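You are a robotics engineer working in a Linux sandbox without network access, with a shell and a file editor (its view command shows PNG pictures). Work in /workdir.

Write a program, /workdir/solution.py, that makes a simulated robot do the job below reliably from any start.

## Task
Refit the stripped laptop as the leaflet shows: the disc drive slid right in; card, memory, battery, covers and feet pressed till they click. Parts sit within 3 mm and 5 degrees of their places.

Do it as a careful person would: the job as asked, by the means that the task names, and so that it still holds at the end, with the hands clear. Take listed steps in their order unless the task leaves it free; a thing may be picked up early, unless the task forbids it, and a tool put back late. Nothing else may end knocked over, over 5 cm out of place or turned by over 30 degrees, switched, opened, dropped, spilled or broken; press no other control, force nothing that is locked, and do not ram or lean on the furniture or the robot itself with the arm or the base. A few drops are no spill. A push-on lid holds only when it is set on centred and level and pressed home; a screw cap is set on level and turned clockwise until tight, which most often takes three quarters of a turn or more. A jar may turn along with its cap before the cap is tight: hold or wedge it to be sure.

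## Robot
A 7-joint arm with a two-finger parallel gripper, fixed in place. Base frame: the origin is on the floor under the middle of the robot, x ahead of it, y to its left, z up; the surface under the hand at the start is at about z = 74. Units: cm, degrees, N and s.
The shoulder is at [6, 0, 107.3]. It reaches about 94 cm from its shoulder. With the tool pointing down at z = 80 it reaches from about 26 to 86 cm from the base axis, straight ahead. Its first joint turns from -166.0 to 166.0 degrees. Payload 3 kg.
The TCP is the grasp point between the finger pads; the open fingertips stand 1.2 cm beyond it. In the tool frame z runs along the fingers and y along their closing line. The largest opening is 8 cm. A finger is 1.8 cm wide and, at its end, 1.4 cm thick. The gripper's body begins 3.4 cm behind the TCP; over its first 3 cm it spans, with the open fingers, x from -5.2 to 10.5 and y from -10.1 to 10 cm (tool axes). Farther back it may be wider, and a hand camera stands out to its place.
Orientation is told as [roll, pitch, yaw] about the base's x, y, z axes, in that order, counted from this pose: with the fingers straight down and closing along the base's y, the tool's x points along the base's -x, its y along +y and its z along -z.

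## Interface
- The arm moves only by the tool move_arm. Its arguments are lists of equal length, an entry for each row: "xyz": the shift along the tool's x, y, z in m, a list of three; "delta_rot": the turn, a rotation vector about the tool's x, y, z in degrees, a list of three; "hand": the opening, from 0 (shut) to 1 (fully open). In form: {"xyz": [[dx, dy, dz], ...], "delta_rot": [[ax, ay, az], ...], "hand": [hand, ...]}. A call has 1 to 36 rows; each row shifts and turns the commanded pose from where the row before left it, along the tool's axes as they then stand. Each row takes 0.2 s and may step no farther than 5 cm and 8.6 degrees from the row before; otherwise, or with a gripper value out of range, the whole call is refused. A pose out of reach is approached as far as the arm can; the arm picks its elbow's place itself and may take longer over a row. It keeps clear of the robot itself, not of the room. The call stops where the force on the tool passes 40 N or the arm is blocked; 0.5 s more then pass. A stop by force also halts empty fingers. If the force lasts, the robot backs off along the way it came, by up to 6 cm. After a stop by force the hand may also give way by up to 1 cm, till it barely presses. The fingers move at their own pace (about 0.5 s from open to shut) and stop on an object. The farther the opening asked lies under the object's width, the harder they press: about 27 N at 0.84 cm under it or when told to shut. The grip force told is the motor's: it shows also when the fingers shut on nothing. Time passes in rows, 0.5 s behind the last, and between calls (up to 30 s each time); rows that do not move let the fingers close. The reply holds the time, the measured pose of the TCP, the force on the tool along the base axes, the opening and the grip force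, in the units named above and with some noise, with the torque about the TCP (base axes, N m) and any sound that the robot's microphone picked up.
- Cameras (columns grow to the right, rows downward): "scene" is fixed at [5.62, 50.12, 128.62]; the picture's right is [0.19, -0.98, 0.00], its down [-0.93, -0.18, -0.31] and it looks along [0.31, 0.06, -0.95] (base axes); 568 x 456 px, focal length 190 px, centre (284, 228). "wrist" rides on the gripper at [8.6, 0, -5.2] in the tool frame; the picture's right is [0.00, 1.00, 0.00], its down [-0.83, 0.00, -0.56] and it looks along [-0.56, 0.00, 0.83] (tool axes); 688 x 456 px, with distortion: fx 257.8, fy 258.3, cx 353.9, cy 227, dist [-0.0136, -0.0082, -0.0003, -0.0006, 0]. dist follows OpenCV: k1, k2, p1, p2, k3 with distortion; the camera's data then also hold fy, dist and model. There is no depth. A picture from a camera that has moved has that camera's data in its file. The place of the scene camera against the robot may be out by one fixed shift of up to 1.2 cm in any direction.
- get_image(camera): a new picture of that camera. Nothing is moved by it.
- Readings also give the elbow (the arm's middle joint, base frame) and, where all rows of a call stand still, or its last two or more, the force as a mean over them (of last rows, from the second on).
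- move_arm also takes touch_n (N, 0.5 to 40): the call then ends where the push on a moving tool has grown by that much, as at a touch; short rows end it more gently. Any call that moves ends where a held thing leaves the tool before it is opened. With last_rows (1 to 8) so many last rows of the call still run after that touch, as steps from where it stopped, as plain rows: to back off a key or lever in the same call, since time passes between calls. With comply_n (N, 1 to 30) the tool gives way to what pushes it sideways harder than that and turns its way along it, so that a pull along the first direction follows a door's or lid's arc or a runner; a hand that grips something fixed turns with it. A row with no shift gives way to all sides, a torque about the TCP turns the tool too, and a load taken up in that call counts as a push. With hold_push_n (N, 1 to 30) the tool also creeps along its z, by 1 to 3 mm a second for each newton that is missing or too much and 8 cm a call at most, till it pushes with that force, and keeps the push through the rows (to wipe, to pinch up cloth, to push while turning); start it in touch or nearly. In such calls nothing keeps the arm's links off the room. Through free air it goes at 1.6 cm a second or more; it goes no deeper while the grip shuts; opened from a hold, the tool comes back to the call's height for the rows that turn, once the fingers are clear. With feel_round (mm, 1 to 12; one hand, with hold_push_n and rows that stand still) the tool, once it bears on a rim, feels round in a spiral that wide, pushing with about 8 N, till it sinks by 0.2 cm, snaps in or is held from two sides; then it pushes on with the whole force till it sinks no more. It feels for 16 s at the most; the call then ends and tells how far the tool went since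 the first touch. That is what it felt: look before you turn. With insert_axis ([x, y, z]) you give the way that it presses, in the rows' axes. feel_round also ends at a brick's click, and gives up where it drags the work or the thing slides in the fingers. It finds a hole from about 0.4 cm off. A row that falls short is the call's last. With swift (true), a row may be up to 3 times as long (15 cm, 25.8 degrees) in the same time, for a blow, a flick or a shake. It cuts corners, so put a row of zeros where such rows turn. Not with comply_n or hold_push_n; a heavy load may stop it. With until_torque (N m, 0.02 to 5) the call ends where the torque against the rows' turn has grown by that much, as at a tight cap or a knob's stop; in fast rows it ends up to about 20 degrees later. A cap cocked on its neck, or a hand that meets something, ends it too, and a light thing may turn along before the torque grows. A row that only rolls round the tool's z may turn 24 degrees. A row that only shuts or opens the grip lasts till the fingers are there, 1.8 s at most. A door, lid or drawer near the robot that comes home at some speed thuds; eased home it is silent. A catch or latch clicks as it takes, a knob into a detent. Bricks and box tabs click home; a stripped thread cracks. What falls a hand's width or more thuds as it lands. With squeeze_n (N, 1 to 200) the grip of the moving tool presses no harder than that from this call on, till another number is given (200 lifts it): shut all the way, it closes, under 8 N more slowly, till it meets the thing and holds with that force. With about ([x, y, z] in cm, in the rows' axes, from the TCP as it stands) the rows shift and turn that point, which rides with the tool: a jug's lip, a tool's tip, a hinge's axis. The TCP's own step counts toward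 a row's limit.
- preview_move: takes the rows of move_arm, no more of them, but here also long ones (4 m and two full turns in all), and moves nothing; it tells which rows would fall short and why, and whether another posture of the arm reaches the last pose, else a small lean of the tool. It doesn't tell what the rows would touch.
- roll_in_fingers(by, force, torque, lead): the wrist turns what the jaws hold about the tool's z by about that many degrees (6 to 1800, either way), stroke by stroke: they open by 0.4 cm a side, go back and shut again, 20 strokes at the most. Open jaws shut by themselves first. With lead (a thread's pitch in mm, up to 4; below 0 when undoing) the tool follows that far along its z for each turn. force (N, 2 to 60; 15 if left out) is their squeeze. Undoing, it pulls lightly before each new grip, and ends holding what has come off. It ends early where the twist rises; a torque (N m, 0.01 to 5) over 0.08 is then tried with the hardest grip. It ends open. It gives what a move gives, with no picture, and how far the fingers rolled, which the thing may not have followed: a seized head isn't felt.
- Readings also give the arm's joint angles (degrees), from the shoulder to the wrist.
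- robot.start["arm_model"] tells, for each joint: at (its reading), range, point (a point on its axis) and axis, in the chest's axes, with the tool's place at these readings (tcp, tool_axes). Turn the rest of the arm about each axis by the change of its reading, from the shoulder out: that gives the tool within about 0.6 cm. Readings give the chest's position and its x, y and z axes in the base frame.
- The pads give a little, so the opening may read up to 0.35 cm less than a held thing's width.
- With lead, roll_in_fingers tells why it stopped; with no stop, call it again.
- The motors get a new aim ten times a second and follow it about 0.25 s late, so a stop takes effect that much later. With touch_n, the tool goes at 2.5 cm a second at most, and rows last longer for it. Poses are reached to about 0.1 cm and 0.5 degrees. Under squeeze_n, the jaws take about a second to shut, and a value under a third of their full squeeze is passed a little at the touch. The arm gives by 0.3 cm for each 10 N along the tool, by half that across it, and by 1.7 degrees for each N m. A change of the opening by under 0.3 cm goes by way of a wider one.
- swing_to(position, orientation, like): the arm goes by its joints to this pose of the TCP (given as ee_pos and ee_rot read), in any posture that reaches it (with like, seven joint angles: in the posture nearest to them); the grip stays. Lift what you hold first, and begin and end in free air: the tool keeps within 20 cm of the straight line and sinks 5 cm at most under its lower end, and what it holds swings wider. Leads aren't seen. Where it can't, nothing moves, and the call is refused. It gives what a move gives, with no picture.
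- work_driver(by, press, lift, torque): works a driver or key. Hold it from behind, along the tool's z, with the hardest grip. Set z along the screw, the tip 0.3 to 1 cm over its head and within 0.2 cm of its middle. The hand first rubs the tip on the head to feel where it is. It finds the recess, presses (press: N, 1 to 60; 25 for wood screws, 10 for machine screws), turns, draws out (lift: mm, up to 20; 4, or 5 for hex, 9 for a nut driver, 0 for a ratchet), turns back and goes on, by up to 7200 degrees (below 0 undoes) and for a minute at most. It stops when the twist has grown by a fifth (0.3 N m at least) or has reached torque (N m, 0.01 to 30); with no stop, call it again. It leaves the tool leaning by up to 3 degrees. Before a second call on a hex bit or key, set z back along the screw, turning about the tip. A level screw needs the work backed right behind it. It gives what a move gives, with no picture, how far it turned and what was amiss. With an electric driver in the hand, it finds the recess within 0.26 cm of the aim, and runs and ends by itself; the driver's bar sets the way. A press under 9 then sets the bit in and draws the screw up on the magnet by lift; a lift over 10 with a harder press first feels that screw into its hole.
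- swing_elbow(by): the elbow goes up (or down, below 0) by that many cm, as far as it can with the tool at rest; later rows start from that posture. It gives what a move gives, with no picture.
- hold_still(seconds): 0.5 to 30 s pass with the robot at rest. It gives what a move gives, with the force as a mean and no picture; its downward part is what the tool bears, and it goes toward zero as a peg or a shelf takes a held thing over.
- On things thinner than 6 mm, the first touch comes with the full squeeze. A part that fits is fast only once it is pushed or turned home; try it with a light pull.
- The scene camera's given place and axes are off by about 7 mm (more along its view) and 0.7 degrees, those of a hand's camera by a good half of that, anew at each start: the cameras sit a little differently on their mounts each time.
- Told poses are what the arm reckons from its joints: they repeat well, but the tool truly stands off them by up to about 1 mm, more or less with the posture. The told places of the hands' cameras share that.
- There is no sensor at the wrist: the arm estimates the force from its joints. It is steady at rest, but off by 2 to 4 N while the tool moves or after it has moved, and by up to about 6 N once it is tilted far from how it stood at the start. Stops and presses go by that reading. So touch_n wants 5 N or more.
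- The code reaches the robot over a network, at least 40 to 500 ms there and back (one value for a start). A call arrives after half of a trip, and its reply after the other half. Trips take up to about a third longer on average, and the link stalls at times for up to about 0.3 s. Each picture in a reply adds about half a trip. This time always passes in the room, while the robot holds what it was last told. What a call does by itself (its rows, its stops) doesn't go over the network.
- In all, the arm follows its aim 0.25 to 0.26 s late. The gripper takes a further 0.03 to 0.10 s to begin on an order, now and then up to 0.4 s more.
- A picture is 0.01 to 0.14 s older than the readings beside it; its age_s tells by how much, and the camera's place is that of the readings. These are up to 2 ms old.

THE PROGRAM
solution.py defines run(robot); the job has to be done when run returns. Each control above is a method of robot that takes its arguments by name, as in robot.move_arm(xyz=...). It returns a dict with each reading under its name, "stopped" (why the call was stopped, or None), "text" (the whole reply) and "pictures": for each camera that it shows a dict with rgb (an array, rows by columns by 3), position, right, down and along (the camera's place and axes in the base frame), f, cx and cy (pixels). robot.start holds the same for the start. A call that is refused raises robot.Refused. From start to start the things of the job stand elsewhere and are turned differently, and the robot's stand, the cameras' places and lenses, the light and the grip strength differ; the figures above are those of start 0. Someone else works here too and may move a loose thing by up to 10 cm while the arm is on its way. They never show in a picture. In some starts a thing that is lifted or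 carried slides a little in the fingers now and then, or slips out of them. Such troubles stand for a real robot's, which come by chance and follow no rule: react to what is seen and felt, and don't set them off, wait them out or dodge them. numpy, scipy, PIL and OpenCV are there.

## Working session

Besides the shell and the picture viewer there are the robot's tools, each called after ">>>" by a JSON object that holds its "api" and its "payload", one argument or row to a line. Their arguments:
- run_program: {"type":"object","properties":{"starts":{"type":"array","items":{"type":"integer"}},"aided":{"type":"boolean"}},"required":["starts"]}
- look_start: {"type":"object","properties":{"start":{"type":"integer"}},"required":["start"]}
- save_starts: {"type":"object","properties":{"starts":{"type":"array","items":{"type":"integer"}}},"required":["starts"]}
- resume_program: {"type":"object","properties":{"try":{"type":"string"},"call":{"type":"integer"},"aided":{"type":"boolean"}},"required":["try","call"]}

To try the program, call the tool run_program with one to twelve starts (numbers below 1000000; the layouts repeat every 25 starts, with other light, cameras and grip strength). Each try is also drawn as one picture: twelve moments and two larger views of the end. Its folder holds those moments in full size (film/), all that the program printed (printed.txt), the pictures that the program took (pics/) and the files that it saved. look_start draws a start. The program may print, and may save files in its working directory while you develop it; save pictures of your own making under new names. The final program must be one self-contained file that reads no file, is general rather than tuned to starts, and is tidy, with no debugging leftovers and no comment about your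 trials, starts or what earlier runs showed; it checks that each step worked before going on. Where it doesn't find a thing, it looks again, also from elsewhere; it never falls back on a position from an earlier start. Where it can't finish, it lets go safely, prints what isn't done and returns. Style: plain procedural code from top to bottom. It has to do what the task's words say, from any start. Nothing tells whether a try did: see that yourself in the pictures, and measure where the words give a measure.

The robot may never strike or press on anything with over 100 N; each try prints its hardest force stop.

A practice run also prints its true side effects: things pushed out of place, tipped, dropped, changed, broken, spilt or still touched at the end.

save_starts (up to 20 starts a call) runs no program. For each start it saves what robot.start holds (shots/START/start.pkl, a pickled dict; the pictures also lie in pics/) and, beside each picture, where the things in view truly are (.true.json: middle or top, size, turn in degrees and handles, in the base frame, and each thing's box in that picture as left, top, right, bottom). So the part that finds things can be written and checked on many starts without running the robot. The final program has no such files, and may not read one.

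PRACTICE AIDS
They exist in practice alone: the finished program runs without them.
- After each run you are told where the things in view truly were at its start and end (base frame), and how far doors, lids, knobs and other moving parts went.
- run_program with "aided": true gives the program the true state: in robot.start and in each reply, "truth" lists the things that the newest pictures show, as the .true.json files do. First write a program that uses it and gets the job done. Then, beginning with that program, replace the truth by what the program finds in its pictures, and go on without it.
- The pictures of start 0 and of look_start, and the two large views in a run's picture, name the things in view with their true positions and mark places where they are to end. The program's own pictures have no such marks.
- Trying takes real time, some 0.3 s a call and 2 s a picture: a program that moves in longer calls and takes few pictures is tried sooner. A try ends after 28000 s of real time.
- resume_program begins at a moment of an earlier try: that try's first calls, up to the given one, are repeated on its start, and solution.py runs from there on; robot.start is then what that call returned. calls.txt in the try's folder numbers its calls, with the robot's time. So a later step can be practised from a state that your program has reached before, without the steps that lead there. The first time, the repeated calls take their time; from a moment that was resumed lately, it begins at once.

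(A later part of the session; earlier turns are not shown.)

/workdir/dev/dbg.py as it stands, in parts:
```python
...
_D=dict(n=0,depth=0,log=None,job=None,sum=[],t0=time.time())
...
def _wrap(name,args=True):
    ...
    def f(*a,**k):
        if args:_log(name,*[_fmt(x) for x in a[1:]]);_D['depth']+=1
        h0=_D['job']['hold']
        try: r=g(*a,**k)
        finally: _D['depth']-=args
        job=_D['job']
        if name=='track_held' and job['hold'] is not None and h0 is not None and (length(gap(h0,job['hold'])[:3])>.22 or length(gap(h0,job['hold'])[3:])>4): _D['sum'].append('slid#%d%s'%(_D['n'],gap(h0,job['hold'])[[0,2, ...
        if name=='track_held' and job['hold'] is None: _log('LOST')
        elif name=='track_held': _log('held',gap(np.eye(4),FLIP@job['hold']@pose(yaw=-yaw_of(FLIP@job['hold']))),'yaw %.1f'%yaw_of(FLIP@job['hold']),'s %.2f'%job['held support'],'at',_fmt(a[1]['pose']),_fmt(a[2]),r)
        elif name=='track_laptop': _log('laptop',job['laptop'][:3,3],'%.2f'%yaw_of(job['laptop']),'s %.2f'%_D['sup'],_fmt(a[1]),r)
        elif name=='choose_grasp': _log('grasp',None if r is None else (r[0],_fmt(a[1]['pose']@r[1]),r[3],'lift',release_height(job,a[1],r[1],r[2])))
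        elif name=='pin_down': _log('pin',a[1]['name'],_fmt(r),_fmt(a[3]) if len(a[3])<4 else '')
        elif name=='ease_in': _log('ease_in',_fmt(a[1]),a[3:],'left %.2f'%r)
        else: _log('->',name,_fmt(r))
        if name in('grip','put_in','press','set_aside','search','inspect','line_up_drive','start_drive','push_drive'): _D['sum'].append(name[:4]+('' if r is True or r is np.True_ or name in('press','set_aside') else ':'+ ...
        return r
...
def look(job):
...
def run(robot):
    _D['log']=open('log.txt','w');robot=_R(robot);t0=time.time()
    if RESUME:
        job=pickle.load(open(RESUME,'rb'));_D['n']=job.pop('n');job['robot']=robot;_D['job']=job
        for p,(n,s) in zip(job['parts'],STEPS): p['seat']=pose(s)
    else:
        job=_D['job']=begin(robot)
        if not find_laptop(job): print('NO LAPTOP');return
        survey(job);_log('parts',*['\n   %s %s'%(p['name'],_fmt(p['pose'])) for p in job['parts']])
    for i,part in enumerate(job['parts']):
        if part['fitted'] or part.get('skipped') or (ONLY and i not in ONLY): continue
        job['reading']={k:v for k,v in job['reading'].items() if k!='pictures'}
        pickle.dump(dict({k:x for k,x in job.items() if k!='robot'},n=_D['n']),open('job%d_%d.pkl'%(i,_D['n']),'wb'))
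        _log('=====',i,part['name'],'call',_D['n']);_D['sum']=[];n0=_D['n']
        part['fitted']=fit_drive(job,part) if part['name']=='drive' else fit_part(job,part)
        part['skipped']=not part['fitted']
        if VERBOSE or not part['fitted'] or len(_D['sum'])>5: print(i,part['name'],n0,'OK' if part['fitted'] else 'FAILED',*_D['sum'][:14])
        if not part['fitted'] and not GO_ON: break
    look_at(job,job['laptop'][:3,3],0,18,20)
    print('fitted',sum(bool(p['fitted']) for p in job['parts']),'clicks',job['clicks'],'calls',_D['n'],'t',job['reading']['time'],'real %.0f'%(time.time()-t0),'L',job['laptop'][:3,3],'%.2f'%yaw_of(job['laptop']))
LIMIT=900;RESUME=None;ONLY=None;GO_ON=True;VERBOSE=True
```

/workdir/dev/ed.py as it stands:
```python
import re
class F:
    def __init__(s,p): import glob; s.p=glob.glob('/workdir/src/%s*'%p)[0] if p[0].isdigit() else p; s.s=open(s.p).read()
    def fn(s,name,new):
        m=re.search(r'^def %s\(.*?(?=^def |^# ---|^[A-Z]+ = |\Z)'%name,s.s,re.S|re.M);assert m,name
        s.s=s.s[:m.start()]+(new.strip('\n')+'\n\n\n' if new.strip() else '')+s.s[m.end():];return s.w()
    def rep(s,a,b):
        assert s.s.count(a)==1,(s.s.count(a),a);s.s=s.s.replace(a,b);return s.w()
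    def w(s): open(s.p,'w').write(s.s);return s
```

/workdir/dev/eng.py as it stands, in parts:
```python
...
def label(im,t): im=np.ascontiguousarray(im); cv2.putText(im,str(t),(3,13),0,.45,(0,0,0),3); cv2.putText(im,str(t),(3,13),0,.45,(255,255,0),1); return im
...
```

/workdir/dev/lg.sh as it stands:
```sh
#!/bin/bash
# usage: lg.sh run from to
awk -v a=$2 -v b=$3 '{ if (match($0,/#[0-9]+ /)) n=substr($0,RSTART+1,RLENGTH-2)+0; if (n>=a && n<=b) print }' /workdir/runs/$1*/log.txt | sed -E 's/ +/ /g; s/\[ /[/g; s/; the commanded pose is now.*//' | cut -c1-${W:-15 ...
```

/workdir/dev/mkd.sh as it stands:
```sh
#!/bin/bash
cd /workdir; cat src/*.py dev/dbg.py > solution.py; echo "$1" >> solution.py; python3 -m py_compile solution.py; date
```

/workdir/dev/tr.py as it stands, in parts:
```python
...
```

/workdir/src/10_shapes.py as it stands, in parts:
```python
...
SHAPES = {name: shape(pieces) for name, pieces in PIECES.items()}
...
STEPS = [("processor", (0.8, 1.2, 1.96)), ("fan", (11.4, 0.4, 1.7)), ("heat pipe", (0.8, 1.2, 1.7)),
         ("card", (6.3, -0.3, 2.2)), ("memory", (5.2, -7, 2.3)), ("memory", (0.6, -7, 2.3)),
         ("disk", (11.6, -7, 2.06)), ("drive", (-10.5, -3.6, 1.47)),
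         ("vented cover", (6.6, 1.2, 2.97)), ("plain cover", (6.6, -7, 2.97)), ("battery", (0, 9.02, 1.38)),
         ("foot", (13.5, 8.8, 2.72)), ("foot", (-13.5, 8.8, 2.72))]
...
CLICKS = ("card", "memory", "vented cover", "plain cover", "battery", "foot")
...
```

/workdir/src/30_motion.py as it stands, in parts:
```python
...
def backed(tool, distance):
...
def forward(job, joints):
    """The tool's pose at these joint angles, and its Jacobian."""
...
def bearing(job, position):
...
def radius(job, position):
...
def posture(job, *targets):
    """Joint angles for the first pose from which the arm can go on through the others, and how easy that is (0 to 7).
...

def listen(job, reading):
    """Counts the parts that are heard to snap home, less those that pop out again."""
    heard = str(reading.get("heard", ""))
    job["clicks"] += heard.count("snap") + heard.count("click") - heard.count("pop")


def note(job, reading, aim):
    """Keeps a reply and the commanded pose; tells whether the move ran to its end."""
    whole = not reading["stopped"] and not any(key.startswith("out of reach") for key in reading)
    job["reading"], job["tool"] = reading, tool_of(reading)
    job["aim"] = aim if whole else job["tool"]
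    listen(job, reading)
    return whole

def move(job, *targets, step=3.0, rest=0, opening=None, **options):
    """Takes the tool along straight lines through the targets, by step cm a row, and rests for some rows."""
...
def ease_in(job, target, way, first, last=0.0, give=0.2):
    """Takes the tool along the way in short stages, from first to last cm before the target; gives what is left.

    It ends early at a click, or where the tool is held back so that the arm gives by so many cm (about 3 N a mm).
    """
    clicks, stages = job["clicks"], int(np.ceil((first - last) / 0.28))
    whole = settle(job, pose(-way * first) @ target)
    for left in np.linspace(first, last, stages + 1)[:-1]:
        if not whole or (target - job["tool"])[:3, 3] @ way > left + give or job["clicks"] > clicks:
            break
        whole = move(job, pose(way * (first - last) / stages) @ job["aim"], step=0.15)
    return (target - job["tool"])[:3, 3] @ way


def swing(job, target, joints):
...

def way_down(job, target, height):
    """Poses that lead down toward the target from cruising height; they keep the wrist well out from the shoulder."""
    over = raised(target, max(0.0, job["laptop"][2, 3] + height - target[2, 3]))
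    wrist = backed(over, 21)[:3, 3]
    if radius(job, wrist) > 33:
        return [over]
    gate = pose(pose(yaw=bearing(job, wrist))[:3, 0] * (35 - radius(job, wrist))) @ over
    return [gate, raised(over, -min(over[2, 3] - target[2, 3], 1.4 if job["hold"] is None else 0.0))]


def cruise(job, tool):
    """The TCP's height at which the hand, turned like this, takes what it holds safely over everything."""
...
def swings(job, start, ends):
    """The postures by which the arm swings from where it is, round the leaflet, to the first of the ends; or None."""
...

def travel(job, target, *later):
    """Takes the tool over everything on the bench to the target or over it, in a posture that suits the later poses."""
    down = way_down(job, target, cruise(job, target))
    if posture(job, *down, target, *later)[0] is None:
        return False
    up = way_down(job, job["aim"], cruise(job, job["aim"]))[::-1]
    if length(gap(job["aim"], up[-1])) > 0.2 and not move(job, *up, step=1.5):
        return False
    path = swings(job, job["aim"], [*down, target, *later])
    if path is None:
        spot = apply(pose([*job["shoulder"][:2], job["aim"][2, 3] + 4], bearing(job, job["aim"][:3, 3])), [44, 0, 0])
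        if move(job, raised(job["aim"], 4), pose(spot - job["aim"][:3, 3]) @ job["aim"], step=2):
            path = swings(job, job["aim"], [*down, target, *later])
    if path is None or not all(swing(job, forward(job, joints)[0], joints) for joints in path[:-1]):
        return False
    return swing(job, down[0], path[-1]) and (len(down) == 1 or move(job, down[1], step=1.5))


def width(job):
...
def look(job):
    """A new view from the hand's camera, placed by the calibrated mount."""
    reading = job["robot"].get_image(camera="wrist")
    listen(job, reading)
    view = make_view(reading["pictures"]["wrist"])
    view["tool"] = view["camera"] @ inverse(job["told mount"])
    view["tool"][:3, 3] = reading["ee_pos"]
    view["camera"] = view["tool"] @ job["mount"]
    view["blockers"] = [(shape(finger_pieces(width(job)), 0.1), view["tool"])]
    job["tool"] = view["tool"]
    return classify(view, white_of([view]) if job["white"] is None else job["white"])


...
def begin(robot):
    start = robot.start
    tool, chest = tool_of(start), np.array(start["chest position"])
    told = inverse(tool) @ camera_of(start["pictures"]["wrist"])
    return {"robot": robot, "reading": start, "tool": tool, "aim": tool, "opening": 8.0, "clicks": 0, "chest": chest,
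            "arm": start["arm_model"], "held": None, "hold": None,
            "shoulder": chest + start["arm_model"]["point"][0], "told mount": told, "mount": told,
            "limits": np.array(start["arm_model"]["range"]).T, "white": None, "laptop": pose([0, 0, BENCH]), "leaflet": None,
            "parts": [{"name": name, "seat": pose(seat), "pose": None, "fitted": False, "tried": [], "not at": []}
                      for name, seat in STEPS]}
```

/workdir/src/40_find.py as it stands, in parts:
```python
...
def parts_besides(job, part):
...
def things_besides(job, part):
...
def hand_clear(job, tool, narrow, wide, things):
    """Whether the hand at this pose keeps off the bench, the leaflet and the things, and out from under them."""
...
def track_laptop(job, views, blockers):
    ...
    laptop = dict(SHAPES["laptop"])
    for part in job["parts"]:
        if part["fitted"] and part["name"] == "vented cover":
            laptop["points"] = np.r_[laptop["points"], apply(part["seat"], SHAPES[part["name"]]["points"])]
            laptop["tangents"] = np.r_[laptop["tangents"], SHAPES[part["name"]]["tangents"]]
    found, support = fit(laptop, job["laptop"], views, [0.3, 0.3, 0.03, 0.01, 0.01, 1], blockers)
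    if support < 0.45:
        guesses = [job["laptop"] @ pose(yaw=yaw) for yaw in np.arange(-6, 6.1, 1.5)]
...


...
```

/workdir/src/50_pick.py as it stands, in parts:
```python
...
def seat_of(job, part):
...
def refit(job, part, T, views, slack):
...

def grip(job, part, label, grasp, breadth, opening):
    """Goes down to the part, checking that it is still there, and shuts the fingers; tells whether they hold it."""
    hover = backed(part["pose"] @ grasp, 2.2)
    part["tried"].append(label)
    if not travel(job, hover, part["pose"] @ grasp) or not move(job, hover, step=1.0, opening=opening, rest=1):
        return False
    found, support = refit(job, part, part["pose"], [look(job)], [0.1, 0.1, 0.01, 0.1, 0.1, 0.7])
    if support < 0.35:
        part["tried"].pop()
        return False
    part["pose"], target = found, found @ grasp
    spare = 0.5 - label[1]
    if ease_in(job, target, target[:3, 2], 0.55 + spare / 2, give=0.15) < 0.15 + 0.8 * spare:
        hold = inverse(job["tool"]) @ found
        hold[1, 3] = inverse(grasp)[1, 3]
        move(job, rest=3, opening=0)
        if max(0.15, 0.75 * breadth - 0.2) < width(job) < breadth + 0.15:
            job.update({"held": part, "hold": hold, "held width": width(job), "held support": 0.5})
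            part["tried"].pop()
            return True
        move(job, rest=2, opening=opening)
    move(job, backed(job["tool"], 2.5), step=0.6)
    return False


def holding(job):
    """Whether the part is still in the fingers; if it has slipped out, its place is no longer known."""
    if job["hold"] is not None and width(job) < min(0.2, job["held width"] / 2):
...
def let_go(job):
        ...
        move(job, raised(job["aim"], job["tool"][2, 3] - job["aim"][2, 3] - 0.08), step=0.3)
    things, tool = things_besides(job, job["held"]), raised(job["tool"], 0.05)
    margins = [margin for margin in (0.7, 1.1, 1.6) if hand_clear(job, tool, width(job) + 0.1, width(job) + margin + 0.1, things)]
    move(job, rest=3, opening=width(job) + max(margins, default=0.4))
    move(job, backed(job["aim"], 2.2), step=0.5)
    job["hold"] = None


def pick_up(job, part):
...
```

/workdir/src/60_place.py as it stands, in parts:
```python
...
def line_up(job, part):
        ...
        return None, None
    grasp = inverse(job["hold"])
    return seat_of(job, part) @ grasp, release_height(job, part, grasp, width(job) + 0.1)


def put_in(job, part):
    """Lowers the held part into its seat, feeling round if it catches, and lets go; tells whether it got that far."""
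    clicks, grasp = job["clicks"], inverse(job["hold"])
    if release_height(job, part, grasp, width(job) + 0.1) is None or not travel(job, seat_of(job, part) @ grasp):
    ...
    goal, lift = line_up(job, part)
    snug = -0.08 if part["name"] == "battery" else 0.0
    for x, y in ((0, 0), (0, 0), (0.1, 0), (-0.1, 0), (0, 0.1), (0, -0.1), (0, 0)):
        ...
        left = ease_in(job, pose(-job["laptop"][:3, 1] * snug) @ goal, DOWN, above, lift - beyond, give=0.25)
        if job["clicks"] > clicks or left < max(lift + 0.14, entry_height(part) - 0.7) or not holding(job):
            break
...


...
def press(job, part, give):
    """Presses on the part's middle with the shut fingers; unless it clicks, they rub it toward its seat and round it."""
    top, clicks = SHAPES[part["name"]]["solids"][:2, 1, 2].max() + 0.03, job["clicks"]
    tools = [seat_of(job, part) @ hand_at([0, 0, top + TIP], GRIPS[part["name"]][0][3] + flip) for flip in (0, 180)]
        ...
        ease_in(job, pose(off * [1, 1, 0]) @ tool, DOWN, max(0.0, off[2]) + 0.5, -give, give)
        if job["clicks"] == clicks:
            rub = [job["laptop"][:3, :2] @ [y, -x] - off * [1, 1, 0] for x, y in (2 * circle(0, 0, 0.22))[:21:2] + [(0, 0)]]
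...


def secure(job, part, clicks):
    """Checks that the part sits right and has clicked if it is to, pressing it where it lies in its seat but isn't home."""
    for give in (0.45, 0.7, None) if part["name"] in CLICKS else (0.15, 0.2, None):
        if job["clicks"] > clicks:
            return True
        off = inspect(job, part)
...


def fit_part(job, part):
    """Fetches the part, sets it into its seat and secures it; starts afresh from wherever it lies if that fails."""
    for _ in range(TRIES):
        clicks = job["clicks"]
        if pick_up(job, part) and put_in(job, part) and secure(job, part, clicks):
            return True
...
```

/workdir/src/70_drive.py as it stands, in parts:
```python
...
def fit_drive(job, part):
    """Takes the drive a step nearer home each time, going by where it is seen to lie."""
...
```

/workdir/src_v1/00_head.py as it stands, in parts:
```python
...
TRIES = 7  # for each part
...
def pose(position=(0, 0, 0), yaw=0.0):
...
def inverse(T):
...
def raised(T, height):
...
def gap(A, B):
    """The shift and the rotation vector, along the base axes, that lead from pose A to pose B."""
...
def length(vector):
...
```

```bash
cd /workdir && python3 - <<'E'
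exec(open('dev/ed.py').read())
f=F('30')
f.fn('way_down','''
def outward(job, tool, distance):
    """The pose shifted away from the shoulder till the wrist is at least this far from it."""
    wrist = backed(tool, 21)[:3, 3]
    return pose(pose(yaw=bearing(job, wrist))[:3, 0] * max(0.0, distance - radius(job, wrist))) @ tool


def way_down(job, target, height):
    """Poses that lead down toward the target from cruising height; they keep the wrist well out from the shoulder."""
    over = raised(target, max(0.0, job["laptop"][2, 3] + height - target[2, 3]))
    if radius(job, backed(over, 21)[:3, 3]) > 33:
        return [over]
    return [outward(job, over, 35), raised(over, -min(over[2, 3] - target[2, 3], 1.4 if job["hold"] is None else 0.0))]
''')
f.fn('travel','''
def travel(job, target, *later):
    """Takes the tool over everything on the bench to the target or over it, in a posture that suits the later poses."""
    down = way_down(job, target, cruise(job, target))
    if posture(job, *down, target, *later)[0] is None:
        return False
    up = way_down(job, job["aim"], cruise(job, job["aim"]))[::-1]
    if length(gap(job["aim"], up[-1])) > 0.2 and not move(job, *up, step=1.5):
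        return False
    path = swings(job, job["aim"], [*down, target, *later])
    if path is None and move(job, outward(job, job["aim"], 43), step=2):
        down.insert(0, outward(job, down[0], 43))
        path = swings(job, job["aim"], [*down, target, *later])
    if path is None or not all(swing(job, forward(job, joints)[0], joints) for joints in path[:-1]):
        return False
    return swing(job, down[0], path[-1]) and move(job, *down[1:], step=1.5)
''')
f.fn('listen','''
def listen(job, reading):
    """Notes which part near the hand is heard to snap home, or to pop out again."""
    parts = [(length((seat_of(job, part)[:3, 3] - reading["ee_pos"])[:2]), part) for part in job["parts"] if part["name"] in CLICKS]
    for word in str(reading.get("heard", "")).split():
        for distance, part in sorted(parts, key=lambda pair: pair[0]):
            if ("snap" in word or "click" in word) and not part["clicked"] and part["placed"] and distance < 12:
                part["clicked"] = True
                break
            if "pop" in word and part["clicked"]:
                part.update(clicked=False, fitted=False, pose=seat_of(job, part))
                break
''')
f.rep('''            "parts": [{"name": name, "seat": pose(seat), "pose": None, "fitted": False, "tried": [], "not at": []}
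                      for name, seat in STEPS]}''','''            "parts": [{"name": name, "seat": pose(seat), "pose": None, "placed": False, "clicked": False, "fitted": False,
                       "tried": [], "not at": []} for name, seat in STEPS]}''')
f=F('50')
f.fn('release_height','''
def room_to_open(job, part, tool, breadth, margin):
    """Whether fingers that hold the part at this pose can open by the margin, with room to spare from other parts."""
    return (hand_clear(job, raised(tool, -0.02), breadth, breadth + margin, [(SHAPES["laptop"], job["laptop"])])
            and hand_clear(job, raised(tool, -0.08), breadth - 0.3, breadth + margin + 0.6, parts_besides(job, part)))


def release_height(job, part, grasp, breadth):
    """How far over its seat the fingers have room to let go of the part; None if they can't bring it near enough."""
    for lift in np.arange(0, 1.3, 0.04):
        if room_to_open(job, part, raised(seat_of(job, part) @ grasp, lift), breadth, 0.3):
            return lift
    return None
''')
f.rep('''    things, tool = things_besides(job, job["held"]), raised(job["tool"], 0.05)
    margins = [margin for margin in (0.7, 1.1, 1.6) if hand_clear(job, tool, width(job) + 0.1, width(job) + margin + 0.1, things)]
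''','''    margins = [margin for margin in (0.7, 1.1, 1.6)
               if room_to_open(job, job["held"], raised(job["tool"], 0.06), width(job) + 0.1, margin)]
''')
f.fn('grip','''
def grip(job, part, label, grasp, breadth, opening):
    """Goes down to the part, checking that it is still there, and shuts the fingers; tells whether they hold it."""
    hover = backed(part["pose"] @ grasp, 2.4)
    part["tried"].append(label)
    if not travel(job, hover, part["pose"] @ grasp) or not move(job, hover, step=1.0, opening=opening, rest=1):
        return False
    found, support = refit(job, part, part["pose"], [look(job)], [0.1, 0.1, 0.01, 0.1, 0.1, 0.7])
    if support < 0.35:
        part["tried"].pop()
        return False
    part["pose"], target, spare = found, found @ grasp, 0.5 - label[1]
    if ease_in(job, target, target[:3, 2], 0.55 + spare / 2, give=0.15) < 0.33 + spare / 2:
        if (job["aim"] - job["tool"])[:3, 3] @ target[:3, 2] > 0.06:
            move(job, backed(job["tool"], 0.03))
        hold = inverse(job["tool"]) @ found
        hold[1, 3] = inverse(grasp)[1, 3]
        if not move(job, rest=3, opening=0):
            move(job, backed(job["tool"], -0.1), rest=3)
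        if 0.75 * breadth - 0.2 < width(job) < breadth + 0.15:
            job.update({"held": part, "hold": hold, "held width": width(job), "held support": 0.5})
            part["tried"].pop()
            return True
        move(job, rest=2, opening=opening)
    move(job, backed(job["tool"], 2.5), step=0.6)
    return False
''')
f=F('60')
f.rep('clicks, grasp = job["clicks"], inverse(job["hold"])','grasp = inverse(job["hold"])')
f.rep('''    snug = -0.08''','''    part["placed"], snug = True, -0.08''')
f.rep('if job["clicks"] > clicks or left','if part["clicked"] or left')
f.rep('top, clicks = SHAPES[part["name"]]["solids"][:2, 1, 2].max() + 0.03, job["clicks"]','top = SHAPES[part["name"]]["solids"][:2, 1, 2].max() + 0.03')
f.rep('if job["clicks"] == clicks:','if not part["clicked"]:')
f.rep('def secure(job, part, clicks):','def secure(job, part):').rep('''        if job["clicks"] > clicks:
            return True''','''        if part["clicked"]:
            return True''')
f.rep('''    for _ in range(TRIES):
        clicks = job["clicks"]
        if pick_up(job, part) and put_in(job, part) and secure(job, part, clicks):''','''    if part["placed"] and secure(job, part):
        return True
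    for _ in range(TRIES):
        if pick_up(job, part) and put_in(job, part) and secure(job, part):''')
f=F('30')
f.rep('''    clicks, stages = job["clicks"], int(np.ceil((first - last) / 0.28))''','''    stages = int(np.ceil((first - last) / 0.28))''')
f.rep('''or job["clicks"] > clicks:''','''or job["reading"].get("heard"):''').rep('"opening": 8.0, "clicks": 0,','"opening": 8.0,')
f=F('90')
f.rep('''    for part in job["parts"]:
        part["fitted"] = fit_drive(job, part) if part["name"] == "drive" else fit_part(job, part)
        if not part["fitted"]:
            break
''','''    for _ in range(2 * len(STEPS)):
        part = next((part for part in job["parts"] if not part["fitted"]), None)
        if part is None or not (fit_drive(job, part) if part["name"] == "drive" else fit_part(job, part)):
            break
        part["fitted"] = True
''')
d=F('dev/dbg.py')
d.rep('''    for i,part in enumerate(job['parts']):
        if part['fitted'] or part.get('skipped') or (ONLY and i not in ONLY): continue
''','''    for _ in range(26):
        todo=[(i,part) for i,part in enumerate(job['parts']) if not(part['fitted'] or part.get('skipped') or (ONLY and i not in ONLY))]
        if not todo: break
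        i,part=todo[0]
''').rep("job['clicks']","sum(p['clicked'] for p in job['parts'])")
d.rep("if VERBOSE or not part['fitted'] or len(_D['sum'])>5:","if VERBOSE or not part['fitted'] or len(_D['sum'])>5 or any(w[:4] in('slid','SLIP','FORC','sear') for w in _D['sum']):")
E
dev/mkd.sh "TRIES=4;LIMIT=2400;GO_ON=False"
```

```text
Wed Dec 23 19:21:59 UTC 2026
```

>>> {"api": "run_program", "payload": {
  "starts": [4,21,0,17],
  "aided": true
}}

```text
start 4: the program crashed; ended at 4 s after 2 calls; force stops 0; side effects: none; picture: runs/022_start4/film.png
truly, at the start (base frame, cm): laptop processor middle [43.6, 15.8, 75.5], turned -50.0 degrees; heat pipe middle [23.7, 73.6, 75.9], turned -45.0 degrees; laptop fan middle [49.4, 9.9, 75.8], turned -41.0 degrees; small solid-state disk middle [60.0, 11.7, 75.7], turned 45.0 degrees; slim disc drive middle [10.2, 55.6, 76.2], turned -45.0 degrees; wireless card middle [54.0, 4.5, 75.5], turned -45.0 degrees; laptop memory stick middle [49.8, 20.9, 75.4], turned -30.0 degrees; laptop memory stick middle [55.6, 18.1, 75.4], turned -47.0 degrees; long battery pack middle [-2.6, 69.1, 75.2], turned -150.0 degrees; vented bay cover middle [19.4, 65.0, 75.8], turned -45.0 degrees; plain bay cover middle [65.5, 28.5, 75.8], turned -45.0 degrees; push-in foot middle [55.7, 27.4, 75.1], turned -50.0 degrees; push-in foot middle [57.3, 41.5, 74.8], turned 179.0 degrees; stripped laptop middle [35.0, 40.7, 75.6], turned -45.0 degrees
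truly, at the end (base frame, cm): laptop processor middle [43.6, 15.8, 75.5], turned -50.0 degrees; heat pipe middle [23.7, 73.6, 75.9], turned -45.0 degrees; laptop fan middle [49.4, 9.9, 75.8], turned -41.0 degrees; small solid-state disk middle [60.0, 11.7, 75.7], turned 45.0 degrees; slim disc drive middle [10.2, 55.6, 76.2], turned -45.0 degrees; wireless card middle [54.0, 4.5, 75.5], turned -45.0 degrees; laptop memory stick middle [49.8, 20.9, 75.4], turned -30.0 degrees; laptop memory stick middle [55.6, 18.1, 75.4], turned -47.0 degrees; long battery pack middle [-2.6, 69.1, 75.2], turned -150.0 degrees; vented bay cover middle [19.4, 65.0, 75.8], turned -45.0 degrees; plain bay cover middle [65.5, 28.5, 75.8], turned -45.0 degrees; push-in foot middle [55.7, 27.4, 75.1], turned -50.0 degrees; push-in foot middle [57.3, 41.5, 74.8], turned 179.0 degrees; stripped laptop middle [35.0, 40.7, 75.6], turned -45.0 degrees
Traceback (most recent call last):
  File "solution.py", line 1535, in run
    if not find_laptop(job): print('NO LAPTOP');return
           ~~~~~~~~~~~^^^^^
  File "solution.py", line 1497, in f
    try: r=g(*a,**k)
           ~^^^^^^^^
  File "solution.py", line 952, in find_laptop
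    views = [look(job)]
             ~~~~^^^^^
  File "solution.py", line 1525, in look
    v=_look(job);v['id']=_D['n']
  File "solution.py", line 802, in look
    listen(job, reading)
    ~~~~~~^^^^^^^^^^^^^^
  File "solution.py", line 638, in listen
    parts = [(length((seat_of(job, part)[:3, 3] - reading["ee_pos"])[:2]), part) for part in job["parts"] if part["name"] in CLICKS]
                                                  ~~~~~~~^^^^^^^^^^
KeyError: 'ee_pos'

start 21: the program crashed; ended at 4 s after 3 calls; force stops 0; side effects: none; picture: runs/022_start21/film.png
truly, at the start (base frame, cm): laptop processor middle [31.2, -14.4, 75.5], turned -89.0 degrees; heat pipe middle [58.7, 40.3, 75.9], turned -90.0 degrees; laptop fan middle [31.3, -22.5, 75.8], turned -90.0 degrees; small solid-state disk middle [40.7, -29.2, 75.7], turned 0.0 degrees; slim disc drive middle [36.5, 37.1, 76.2], turned -90.0 degrees; wireless card middle [31.3, -30.0, 75.5], turned -90.0 degrees; laptop memory stick middle [40.1, -14.6, 75.4], turned -84.0 degrees; laptop memory stick middle [40.6, -21.9, 75.4], turned -99.0 degrees; long battery pack middle [36.1, 58.1, 75.1], turned -157.0 degrees; vented bay cover middle [49.7, 37.2, 75.8], turned -90.0 degrees; plain bay cover middle [56.6, -21.5, 75.8], turned -92.0 degrees; push-in foot middle [33.0, -36.9, 74.8], turned -137.0 degrees; push-in foot middle [47.8, -18.9, 75.1], turned 180.0 degrees; stripped laptop middle [43.5, 9.0, 75.6], turned -90.0 degrees
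truly, at the end (base frame, cm): laptop processor middle [31.2, -14.4, 75.5], turned -89.0 degrees; heat pipe middle [58.7, 40.3, 75.9], turned -90.0 degrees; laptop fan middle [31.3, -22.5, 75.8], turned -90.0 degrees; small solid-state disk middle [40.7, -29.2, 75.7], turned 0.0 degrees; slim disc drive middle [36.5, 37.1, 76.2], turned -90.0 degrees; wireless card middle [31.3, -30.0, 75.5], turned -90.0 degrees; laptop memory stick middle [40.1, -14.6, 75.4], turned -84.0 degrees; laptop memory stick middle [40.6, -21.9, 75.4], turned -99.0 degrees; long battery pack middle [36.1, 58.1, 75.1], turned -157.0 degrees; vented bay cover middle [49.7, 37.2, 75.8], turned -90.0 degrees; plain bay cover middle [56.6, -21.5, 75.8], turned -92.0 degrees; push-in foot middle [33.0, -36.9, 74.8], turned -137.0 degrees; push-in foot middle [47.8, -18.9, 75.1], turned 180.0 degrees; stripped laptop middle [43.5, 9.0, 75.6], turned -90.0 degrees; leaflet middle [79.9, 13.6, 87.3], turned -90.0 degrees
Traceback (most recent call last):
  File "solution.py", line 1535, in run
    if not find_laptop(job): print('NO LAPTOP');return
           ~~~~~~~~~~~^^^^^
  File "solution.py", line 1497, in f
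    try: r=g(*a,**k)
           ~^^^^^^^^
  File "solution.py", line 952, in find_laptop
    views = [look(job)]
             ~~~~^^^^^
  File "solution.py", line 1525, in look
    v=_look(job);v['id']=_D['n']
  File "solution.py", line 802, in look
    listen(job, reading)
    ~~~~~~^^^^^^^^^^^^^^
  File "solution.py", line 638, in listen
    parts = [(length((seat_of(job, part)[:3, 3] - reading["ee_pos"])[:2]), part) for part in job["parts"] if part["name"] in CLICKS]
                                                  ~~~~~~~^^^^^^^^^^
KeyError: 'ee_pos'

start 0: the program crashed; ended at 4 s after 2 calls; force stops 0; side effects: none; picture: runs/022_start0/film.png
truly, at the start (base frame, cm): laptop processor middle [29.7, 22.6, 75.5], turned -56.0 degrees; heat pipe middle [9.5, 80.6, 75.9], turned -45.0 degrees; laptop fan middle [34.5, 16.8, 75.8], turned -45.0 degrees; small solid-state disk middle [45.9, 18.7, 75.7], turned 45.0 degrees; slim disc drive middle [-4.0, 62.6, 76.2], turned -45.0 degrees; wireless card middle [40.7, 12.2, 75.3], turned -48.0 degrees; laptop memory stick middle [36.0, 29.2, 75.4], turned -57.0 degrees; laptop memory stick middle [40.8, 25.2, 75.4], turned -33.0 degrees; long battery pack middle [-15.9, 78.2, 75.2], turned 130.0 degrees; vented bay cover middle [5.2, 72.0, 75.8], turned -49.0 degrees; plain bay cover middle [51.4, 35.6, 75.8], turned -45.0 degrees; push-in foot middle [59.0, 57.1, 74.8], turned 179.0 degrees; push-in foot middle [37.5, 5.7, 74.7], turned -64.0 degrees; stripped laptop middle [20.9, 47.7, 75.6], turned -45.0 degrees
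truly, at the end (base frame, cm): laptop processor middle [29.7, 22.6, 75.5], turned -56.0 degrees; heat pipe middle [9.5, 80.6, 75.9], turned -45.0 degrees; laptop fan middle [34.5, 16.8, 75.8], turned -45.0 degrees; small solid-state disk middle [45.9, 18.7, 75.7], turned 45.0 degrees; slim disc drive middle [-4.0, 62.6, 76.2], turned -45.0 degrees; wireless card middle [40.7, 12.2, 75.3], turned -48.0 degrees; laptop memory stick middle [36.0, 29.2, 75.4], turned -57.0 degrees; laptop memory stick middle [40.8, 25.2, 75.4], turned -33.0 degrees; long battery pack middle [-15.9, 78.2, 75.2], turned 130.0 degrees; vented bay cover middle [5.2, 72.0, 75.8], turned -49.0 degrees; plain bay cover middle [51.4, 35.6, 75.8], turned -45.0 degrees; push-in foot middle [59.0, 57.1, 74.8], turned 179.0 degrees; stripped laptop middle [20.9, 47.7, 75.6], turned -45.0 degrees
Traceback (most recent call last):
  File "solution.py", line 1535, in run
    if not find_laptop(job): print('NO LAPTOP');return
           ~~~~~~~~~~~^^^^^
  File "solution.py", line 1497, in f
    try: r=g(*a,**k)
           ~^^^^^^^^
  File "solution.py", line 952, in find_laptop
    views = [look(job)]
             ~~~~^^^^^
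  File "solution.py", line 1525, in look
    v=_look(job);v['id']=_D['n']
  File "solution.py", line 802, in look
    listen(job, reading)
    ~~~~~~^^^^^^^^^^^^^^
  File "solution.py", line 638, in listen
    parts = [(length((seat_of(job, part)[:3, 3] - reading["ee_pos"])[:2]), part) for part in job["parts"] if part["name"] in CLICKS]
                                                  ~~~~~~~^^^^^^^^^^
KeyError: 'ee_pos'

start 17: the program crashed; ended at 3 s after 2 calls; force stops 0; side effects: none; picture: runs/022_start17/film.png
truly, at the start (base frame, cm): laptop processor middle [32.7, -10.3, 75.3], turned -90.0 degrees; heat pipe middle [58.7, 45.3, 75.9], turned -90.0 degrees; laptop fan middle [31.3, -17.5, 75.8], turned -90.0 degrees; small solid-state disk middle [40.6, -24.1, 75.7], turned 1.0 degrees; slim disc drive middle [33.2, 38.9, 76.2], turned 88.0 degrees; wireless card middle [32.8, -25.3, 75.1], turned -91.0 degrees; laptop memory stick middle [45.1, -11.0, 75.1], turned -106.0 degrees; laptop memory stick middle [40.7, -16.5, 75.4], turned -90.0 degrees; long battery pack middle [38.1, 62.1, 75.1], turned -19.0 degrees; vented bay cover middle [49.7, 42.2, 75.8], turned -90.0 degrees; plain bay cover middle [56.5, -16.2, 75.8], turned -90.0 degrees; push-in foot middle [28.4, 7.1, 74.8], turned 79.0 degrees; push-in foot middle [62.2, 7.1, 74.8], turned -141.0 degrees; stripped laptop middle [43.5, 14.0, 75.6], turned -90.0 degrees; leaflet middle [80.1, 9.9, 87.3], turned -86.0 degrees
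truly, at the end (base frame, cm): laptop processor middle [32.7, -10.3, 75.3], turned -90.0 degrees; heat pipe middle [58.7, 45.3, 75.9], turned -90.0 degrees; laptop fan middle [31.3, -17.5, 75.8], turned -90.0 degrees; small solid-state disk middle [40.6, -24.1, 75.7], turned 1.0 degrees; slim disc drive middle [33.2, 38.9, 76.2], turned 88.0 degrees; wireless card middle [32.8, -25.3, 75.1], turned -91.0 degrees; laptop memory stick middle [45.1, -11.0, 75.1], turned -106.0 degrees; laptop memory stick middle [40.7, -16.5, 75.4], turned -90.0 degrees; long battery pack middle [38.1, 62.1, 75.1], turned -19.0 degrees; vented bay cover middle [49.7, 42.2, 75.8], turned -90.0 degrees; plain bay cover middle [56.5, -16.2, 75.8], turned -90.0 degrees; push-in foot middle [28.4, 7.1, 74.8], turned 79.0 degrees; stripped laptop middle [43.5, 14.0, 75.6], turned -90.0 degrees; leaflet middle [80.1, 9.9, 87.3], turned -86.0 degrees
Traceback (most recent call last):
  File "solution.py", line 1535, in run
    if not find_laptop(job): print('NO LAPTOP');return
           ~~~~~~~~~~~^^^^^
  File "solution.py", line 1497, in f
    try: r=g(*a,**k)
           ~^^^^^^^^
  File "solution.py", line 952, in find_laptop
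    views = [look(job)]
             ~~~~^^^^^
  File "solution.py", line 1525, in look
    v=_look(job);v['id']=_D['n']
  File "solution.py", line 802, in look
    listen(job, reading)
    ~~~~~~^^^^^^^^^^^^^^
  File "solution.py", line 638, in listen
    parts = [(length((seat_of(job, part)[:3, 3] - reading["ee_pos"])[:2]), part) for part in job["parts"] if part["name"] in CLICKS]
                                                  ~~~~~~~^^^^^^^^^^
KeyError: 'ee_pos'
```

```bash
cd /workdir && python3 - <<'E'
exec(open('dev/ed.py').read())
f=F('30')
f.rep('view["tool"][:3, 3] = reading["ee_pos"]','view["tool"][:3, 3] = job["tool"][:3, 3]')
f.rep('(length((seat_of(job, part)[:3, 3] - reading["ee_pos"])[:2]), part)','(length((seat_of(job, part) - job["tool"])[:2, 3]), part)')
d=F('dev/dbg.py')
d.rep("LIMIT=900;","""_run=run
def run(robot):
    try: _run(robot)
    except Exception as e: print('CRASH',repr(e),[(f.name,f.lineno) for f in traceback.extract_tb(e.__traceback__) if f.name!='f'][2:])
LIMIT=900;""")
E
dev/mkd.sh "TRIES=4;LIMIT=2400;GO_ON=False"
```

```text
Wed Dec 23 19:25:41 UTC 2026
```

>>> {"api": "run_program", "payload": {
  "starts": [4,17],
  "aided": true
}}

```text
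start 4: the program ran to its end; ended at 953 s after 717 calls; force stops 0; side effects: none; picture: runs/023_start4/film.png
truly, at the start (base frame, cm): laptop processor middle [43.6, 15.8, 75.5], turned -50.0 degrees; heat pipe middle [23.7, 73.6, 75.9], turned -45.0 degrees; laptop fan middle [49.4, 9.9, 75.8], turned -41.0 degrees; small solid-state disk middle [60.0, 11.7, 75.7], turned 45.0 degrees; slim disc drive middle [10.2, 55.6, 76.2], turned -45.0 degrees; wireless card middle [54.0, 4.5, 75.5], turned -45.0 degrees; laptop memory stick middle [49.8, 20.9, 75.4], turned -30.0 degrees; laptop memory stick middle [55.6, 18.1, 75.4], turned -47.0 degrees; long battery pack middle [-2.6, 69.1, 75.2], turned -150.0 degrees; vented bay cover middle [19.4, 65.0, 75.8], turned -45.0 degrees; plain bay cover middle [65.5, 28.5, 75.8], turned -45.0 degrees; push-in foot middle [55.7, 27.4, 75.1], turned -50.0 degrees; push-in foot middle [57.3, 41.5, 74.8], turned 179.0 degrees; stripped laptop middle [35.0, 40.7, 75.6], turned -45.0 degrees
truly, at the end (base frame, cm): slim disc drive middle [25.0, 45.7, 76.1], turned -45.0 degrees; long battery pack middle [41.3, 47.1, 76.4], turned -45.0 degrees; vented bay cover middle [40.4, 36.9, 77.5], turned -45.0 degrees; plain bay cover middle [34.5, 31.1, 77.5], turned -45.0 degrees; push-in foot middle [50.6, 37.3, 77.5], turned 135.0 degrees; stripped laptop middle [34.9, 40.7, 75.6], turned -45.0 degrees; leaflet middle [58.3, 67.4, 87.3], turned -51.0 degrees
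0 processor 35 OK grip put_ insp:0.02,0.01,0.03,0.11,-0.21,0.01
1 fan 68 OK grip slid#88[0.05, 0.43, -1.25] put_ insp:0.01,-0.12,-0.05,-2.4,0.12,-0.11
2 heat pipe 104 OK grip put_ insp:-0.01,-0.03,0.03,0.14,-0.33,-0.64
3 card 138 OK grip put_ insp:-0,0.01,0.16,-0.11,0.1,0.52 snap pres
4 memory 179 OK grip put_ insp:-0.04,-0.01,0.13,0.14,0.13,0.17 snap pres
5 memory 223 OK grip put_ insp:0.03,0.01,0.14,0.11,0.35,0.11 snap pres
6 disk 269 OK grip put_ insp:0,-0.03,0.02,-0.46,-0.22,0.04
7 drive 303 OK line star push
8 vented cover 380 OK grip snap put_
9 plain cover 410 OK grip snap put_
10 battery 448 OK grip put_ insp:-0.04,0.02,0.31,5.8,-0.41,-0.18 pres insp:-0.01,-0.08,-0.01,0.08,0.22,0.38 pres insp:0,-0.01,0.18,4.1,-0.38,-0.21 grip put_ insp:-0.01,-0.02,0.62,0,-0.13,-0.2 snap pres
11 foot 577 OK sear grip slid#628[-0.15, 0.12, 5.37] snap put_
12 foot 636 OK sear grip put_ insp:-0.01,-0.1,0.25,-9.3,0.09,1.6 snap pres
fitted 13 clicks 8 calls 717 t 952.6 real 792 L [34.78 40.7  74.04] -45.36

start 17: the program ran to its end; ended at 683 s after 413 calls; force stops 0; side effects: lap body is still touched; picture: runs/023_start17/film.png
truly, at the start (base frame, cm): laptop processor middle [32.7, -10.3, 75.3], turned -90.0 degrees; heat pipe middle [58.7, 45.3, 75.9], turned -90.0 degrees; laptop fan middle [31.3, -17.5, 75.8], turned -90.0 degrees; small solid-state disk middle [40.6, -24.1, 75.7], turned 1.0 degrees; slim disc drive middle [33.2, 38.9, 76.2], turned 88.0 degrees; wireless card middle [32.8, -25.3, 75.1], turned -91.0 degrees; laptop memory stick middle [45.1, -11.0, 75.1], turned -106.0 degrees; laptop memory stick middle [40.7, -16.5, 75.4], turned -90.0 degrees; long battery pack middle [38.1, 62.1, 75.1], turned -19.0 degrees;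 vented bay cover middle [49.7, 42.2, 75.8], turned -90.0 degrees; plain bay cover middle [56.5, -16.2, 75.8], turned -90.0 degrees; push-in foot middle [28.4, 7.1, 74.8], turned 79.0 degrees; push-in foot middle [62.2, 7.1, 74.8], turned -141.0 degrees; stripped laptop middle [43.5, 14.0, 75.6], turned -90.0 degrees; leaflet middle [80.1, 9.9, 87.3], turned -86.0 degrees
truly, at the end (base frame, cm): heat pipe middle [38.7, 11.7, 91.9], turned -159.0 degrees; laptop fan middle [33.4, 11.4, 93.9], turned -160.0 degrees; small solid-state disk middle [40.6, -24.1, 75.7], turned 1.0 degrees; slim disc drive middle [33.2, 38.7, 76.2], turned 89.0 degrees; wireless card middle [32.8, -25.3, 75.1], turned -91.0 degrees; laptop memory stick middle [45.1, -11.0, 75.1], turned -106.0 degrees; laptop memory stick middle [40.7, -16.5, 75.4], turned -90.0 degrees; long battery pack middle [38.1, 62.1, 75.1], turned -19.0 degrees; vented bay cover middle [49.7, 42.2, 75.8], turned -90.0 degrees; plain bay cover middle [56.5, -16.2, 75.8], turned -90.0 degrees; push-in foot middle [28.4, 7.1, 74.8], turned 79.0 degrees; stripped laptop middle [42.9, 15.2, 89.0], turned -160.0 degrees; leaflet middle [80.1, 9.9, 87.3], turned -86.0 degrees
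0 processor 37 OK grip put_ insp:-0.03,0.04,0.01,0.43,0.23,0.07
1 fan 77 OK grip put_ insp:0.02,-0.11,-0.06,0.8,0.11,-0.61
2 heat pipe 126 FAILED grip put_ insp:None sear sear sear:False sear:False
fitted 2 clicks 0 calls 413 t 683.3 real 910 L [43.48 14.1  74.02] -89.92
```

```bash
cd /workdir && W=140 dev/lg.sh 023_start17 136 182 | grep -v "refit" | cut -c1-130 | sed -n '1,4p;12,44p'
```

```text
 #140 mo t199 [-36.26 14.54 5.01 -0.9 -0.5 -179.96] F [0.6 1.4 2.9] w 5.41
 #142 mo t200 [-36.27 14.59 3.34 -0.9 -0.5 -179.96] F [0.6 -0.5 1.6] w 5.41
 #143 mo t201 [-36.26 14.6 3.37 -0.9 -0.5 -179.96] F [0.3 -0.2 2.2] w 5.41
 #144 mo t202 [-36.26 14.63 3.17 -0.9 -0.5 -179.96] F [-0.5 -1.5 1.3] w 5.41
put_in heat pipe
 #150 mo t211 [-36.24 14.66 6.94 -0.9 -0.6 -179.96] F [-0.6 0.7 -0.9] w 3.54
 held [0.07 -0.01 -1.25 1.04 1.02 -0. ] yaw 179.9 s 0.53 at [0.8 1.14 5.64 -0.24 -0.43 -0.04] v154 True
 laptop [43.47 14.09 74.03] -89.90 s 0.81 (v154) True
 #155 mo t217 [0.88 1.14 3.91 -1.2 -1. 179.99] F [-0.4 1.4 2.5] w 3.54
 held [0.07 -0. -1.24 1.17 0.95 -0. ] yaw 179.9 s 0.54 at [0.78 1.17 2.67 -0.08 0.06 -0.05] v156 True
 laptop [43.48 14.1 74.02] -89.92 s 0.79 (v156) True
 #157 mo t218 [0.88 1.14 3.82 -1.2 -1. -180. ] F [-1.3 0.4 0.5] w 3.54
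 #158 mo t219 [0.87 1.14 3.64 -1.2 -1. -180. ] F [-1.6 1.3 1.8] w 3.54
 ease_in [0.89 1.17 2.94 -1.17 -0.95 -179.89] (np.float64(0.9199999999999999), np.float64(0.72)) left 0.70
 #159 mo t221 [0.86 1.16 3.65 -1.2 -1. -180. ] F [-1.7 1.8 1.8] w 3.94
 #160 mo t225 [0.94 1.18 5.41 -1.3 -0.9 -179.8 ] F [-1.6 -0.3 -15. ] w 3.94
-> put_in True
inspect heat pipe
 #161 mo t227 [0.88 1.13 6.98 -1.3 -0.8 -179.69] F [-2.8 0.3 -13.2] w 3.94
 #163 mo t237 [5.99 1.85 6.55 -0.6 0.5 51.82] F [0.6 -0.4 -13.9] w 3.98
 #166 mo t241 [5.91 1.86 7.07 -0.1 -0.1 151.62] F [-1.3 -0.2 -14.4] w 3.98
 laptop [43.48 14.1 74.02] -89.92 s 0.14 (v164,v167) False
-> inspect None
locate heat pipe
 #169 mo t248 [5.9 1.79 11.54 -0.3 9.1 61.84] F [-0.6 1.6 -15.6] w 3.98
 #172 mo t251 [5.93 1.81 11.57 -0.1 9.2 141.62] F [0.3 1.6 -16.4] w 3.98
 pin heat pipe ([12.44 3.48 2.87 24.54 -6.63 165.71],0.27) (v170,v173)
 search heat pipe [45.3 8.17 85.59]
 #175 mo t254 [5.89 1.8 12.54 -0.29 19.8 66.57] F [-0.5 0.8 -14.4] w 3.98
 #178 mo t257 [6. 1.79 12.6 -0.38 20. 136.69] F [1.1 -0.2 -16.4] w 3.98
 pin heat pipe ([19.97 -0.06 1.22 -2.45 -7.92 -47.75],0.25) (v176,v179)
 pin heat pipe ([47.31 6.05 1.19 3.12 -10.75 168.52],0.21) (v176,v179)
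 pin heat pipe ([8.86 -15.47 -0.13 10.2 2.75 -37.34],0.18) (v176,v179)
 pin heat pipe ([5.83 4.71 3.48 15.39 -8.33 -35.45],0.38) (v176,v179)
 pin heat pipe ([5.84 5.71 2.9 -16.8 -1.09 -41.43],0.31) (v176,v179)
 pin heat pipe ([13.37 4.08 1.21 25.73 -1.45 153.5 ],0.36) (v176,v179)
 pin heat pipe ([18.59 0.04 2.5 16.44 25.05 125.44],0.28) (v176,v179)
```

```bash
cd /workdir && W=140 dev/lg.sh 023_start4 466 530 | grep -v "refit\|w 7.9\|w 8.0\|laptop" | cut -c1-120 | head -48; python3 dev/tr.py 023_start4 battery 486 505 528 583 | cut -c1-100
```

```text
 #466 mo t630 [-46.7 -6.63 2.33 -4.9 -0.7 74.99] F [-0.3 -1.7 0.4] w 6.6
 ease_in [-46.67 -6.63 2.24 -4.82 -0.84 75.06] (np.float64(0.8),) left 0.09
 #467 mo t631 [-46.71 -6.65 2.32 -4.9 -0.7 75.09] F [-0.1 -1.3 1. ] w 4.69
-> grip True
#468 mo t633 [-46.65 -6.7 4.26 -4.9 -0.7 75.09] F [-0.4 -0.3 -3.6] w 4.69
held [0.07 0.02 -2.11 0.36 0.03 -0. ] yaw 179.9 s 0.82 at [-46.47 -6.64 2.15 4.54 0.69 -105. ] v469 True
put_in battery
 #470 mo t634 [-46.69 -6.61 8.66 -4.9 -0.7 75.09] F [-1.3 -0.9 -4.2] w 4.69
 held [0.09 0.03 -2.12 0.58 0.07 -0. ] yaw 179.9 s 0.86 at [0.02 8.99 6.13 -0.01 0.1 0.03] v473 True
 #474 mo t642 [0.07 9.06 5.7 -0.6 -0.1 -179.96] F [0.5 -0.8 -1.3] w 4.69
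 held [0.08 0.03 -2.12 0.65 0.14 -0. ] yaw 179.9 s 0.84 at [-0.02 9.06 3.57 -0.06 0.02 -0.01] v475 True
 #476 mo t643 [0.04 9.12 5.56 -0.5 -0.1 179.99] F [-0.3 -1.2 -1.8] w 4.69
 #477 mo t644 [0.04 9.12 5.58 -0.6 -0.1 179.99] F [-0.2 -1.1 -2.4] w 4.69
 #478 mo t645 [0.16 9.12 5.69 -0.6 -0.1 179.99] F [-0.4 -0.8 -3.7] w 4.69
 #479 mo t646 [0.13 9.01 5.58 -0.6 -0.1 179.99] F [0.1 -0.7 -3.3] w 4.69
 #480 mo t647 [0.09 9.06 5.34 -0.6 -0.1 179.99] F [-0.2 -0.2 -3.5] w 4.69
 #481 mo t648 [0.04 9.06 5.16 -0.6 0.2 179.99] F [-0.4 0.4 -0.8] w 4.69
 #482 mo t649 [-0.01 9.04 4.84 -0.5 -0. 179.99] F [-3. -0.4 -1. ] w 4.69
 #483 mo t650 [-0.02 9.1 4.63 -0.6 -0. -179.91] F [-3.1 -0.9 1.1] w 4.69
 ease_in [0.09 9.1 3.5 -0.65 -0.14 -179.93] (2.1, np.float64(1.04)) left 1.13
 #484 mo t651 [-0.01 9.01 4.63 -0.7 0. -179.81] F [-3.4 2.1 -0.4] w 4.69
 #485 mo t652 [0.06 8.89 4.54 -0.7 0. -179.81] F [-1.2 0.8 0.6] w 6.28
 #486 mo t654 [0.11 8.86 6.77 -0.7 0. -179.81] F [0.6 -1. -1.7] w 6.28
-> put_in True
inspect battery
 #487 mo t654 [0.09 8.86 7.51 -0.7 0. -179.81] F [-0.5 -0.4 -0.3] w 6.28
-> inspect [-0.04 0.02 0.31 5.85 -0.41 -0.18]
press battery 0.45
 #495 mo t670 [0.02 9.02 7.5 0.2 0. 0.03] F [-1.1 -0.7 0.1] w 0.0
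 #496 mo t672 [-0.06 8.99 5.33 0.2 0. 0.03] F [-1.1 -0.1 1.3] w 0.0
 #497 mo t672 [-0.04 9.11 5.22 0.2 0. 0.03] F [-1.2 -0.9 1.4] w 0.0
 #498 mo t673 [-0.05 8.98 5.34 0.2 0. 0.03] F [-0.3 -1.1 1. ] w 0.0
 #499 mo t674 [-0.04 9.07 5.22 0.2 0. 0.03] F [-0.7 -1.1 1.6] w 0.0
 #500 mo t675 [-0.04 9.08 5.01 0.2 0. 0.03] F [-0.6 -0.9 2.3] w 0.0
 #501 mo t676 [-0.04 9.09 4.78 0.2 0. 0.03] F [-0.5 -1.2 1.8] w 0.0
 #502 mo t677 [-0.05 9.09 4.5 0.2 0. 0.03] F [-0.4 -0.5 0.4] w 0.0
 #503 mo t678 [-0.05 9.11 4.49 0.2 0. 0.03] F [-0.1 -2.8 6.7] w 0.0
 #504 mo t679 [-0.05 9.11 4.49 0.2 0. 0.03] F [0.4 -5.2 12.1] w 0.0
 ease_in [-0.04 9.04 4.47 0. 0. -0. ] (np.float64(0.8120440003225724), -0.45, 0.45) left 0.02
 #505 mo t685 [-0.07 9.07 4.49 0.2 0. 0.03] F [-2.5 -3.5 10.4] w 0.0
 #506 mo t686 [-0. 9. 6.45 0.1 -0. 0.03] F [0.4 0.6 -0.9] w 0.0
-> press None
inspect battery
 #507 mo t687 [0.01 8.97 7.46 0.1 -0. 0.03] F [0.1 -0.7 0.2] w 0.0
-> inspect [-0.01 -0.08 -0.01 0.08 0.22 0.38]
press battery 0.70
 #515 mo t701 [-0.04 9.02 7.47 0.1 -0. 0.04] F [-0.3 -0.4 -1.3] w 0.0
 #516 mo t703 [-0.02 9.03 5.03 0.1 -0. 0.04] F [-0.8 -0.6 0.8] w 0.0
v490.pkl long battery pack [-0.01  9.45  3.37] yaw 0 tilt 33 [1.3 5.5] 
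v510.pkl long battery pack [-0.01  9.63  2.26] yaw 0 tilt 0 [1.4 3.3] 
v528.pkl long battery pack [0.01 9.76 2.26] yaw 0 tilt 0 [1.4 3.3] 
v582.pkl long battery pack [-0.01  9.05  2.38] yaw 0 tilt 0 [1.5 3.4] 
```

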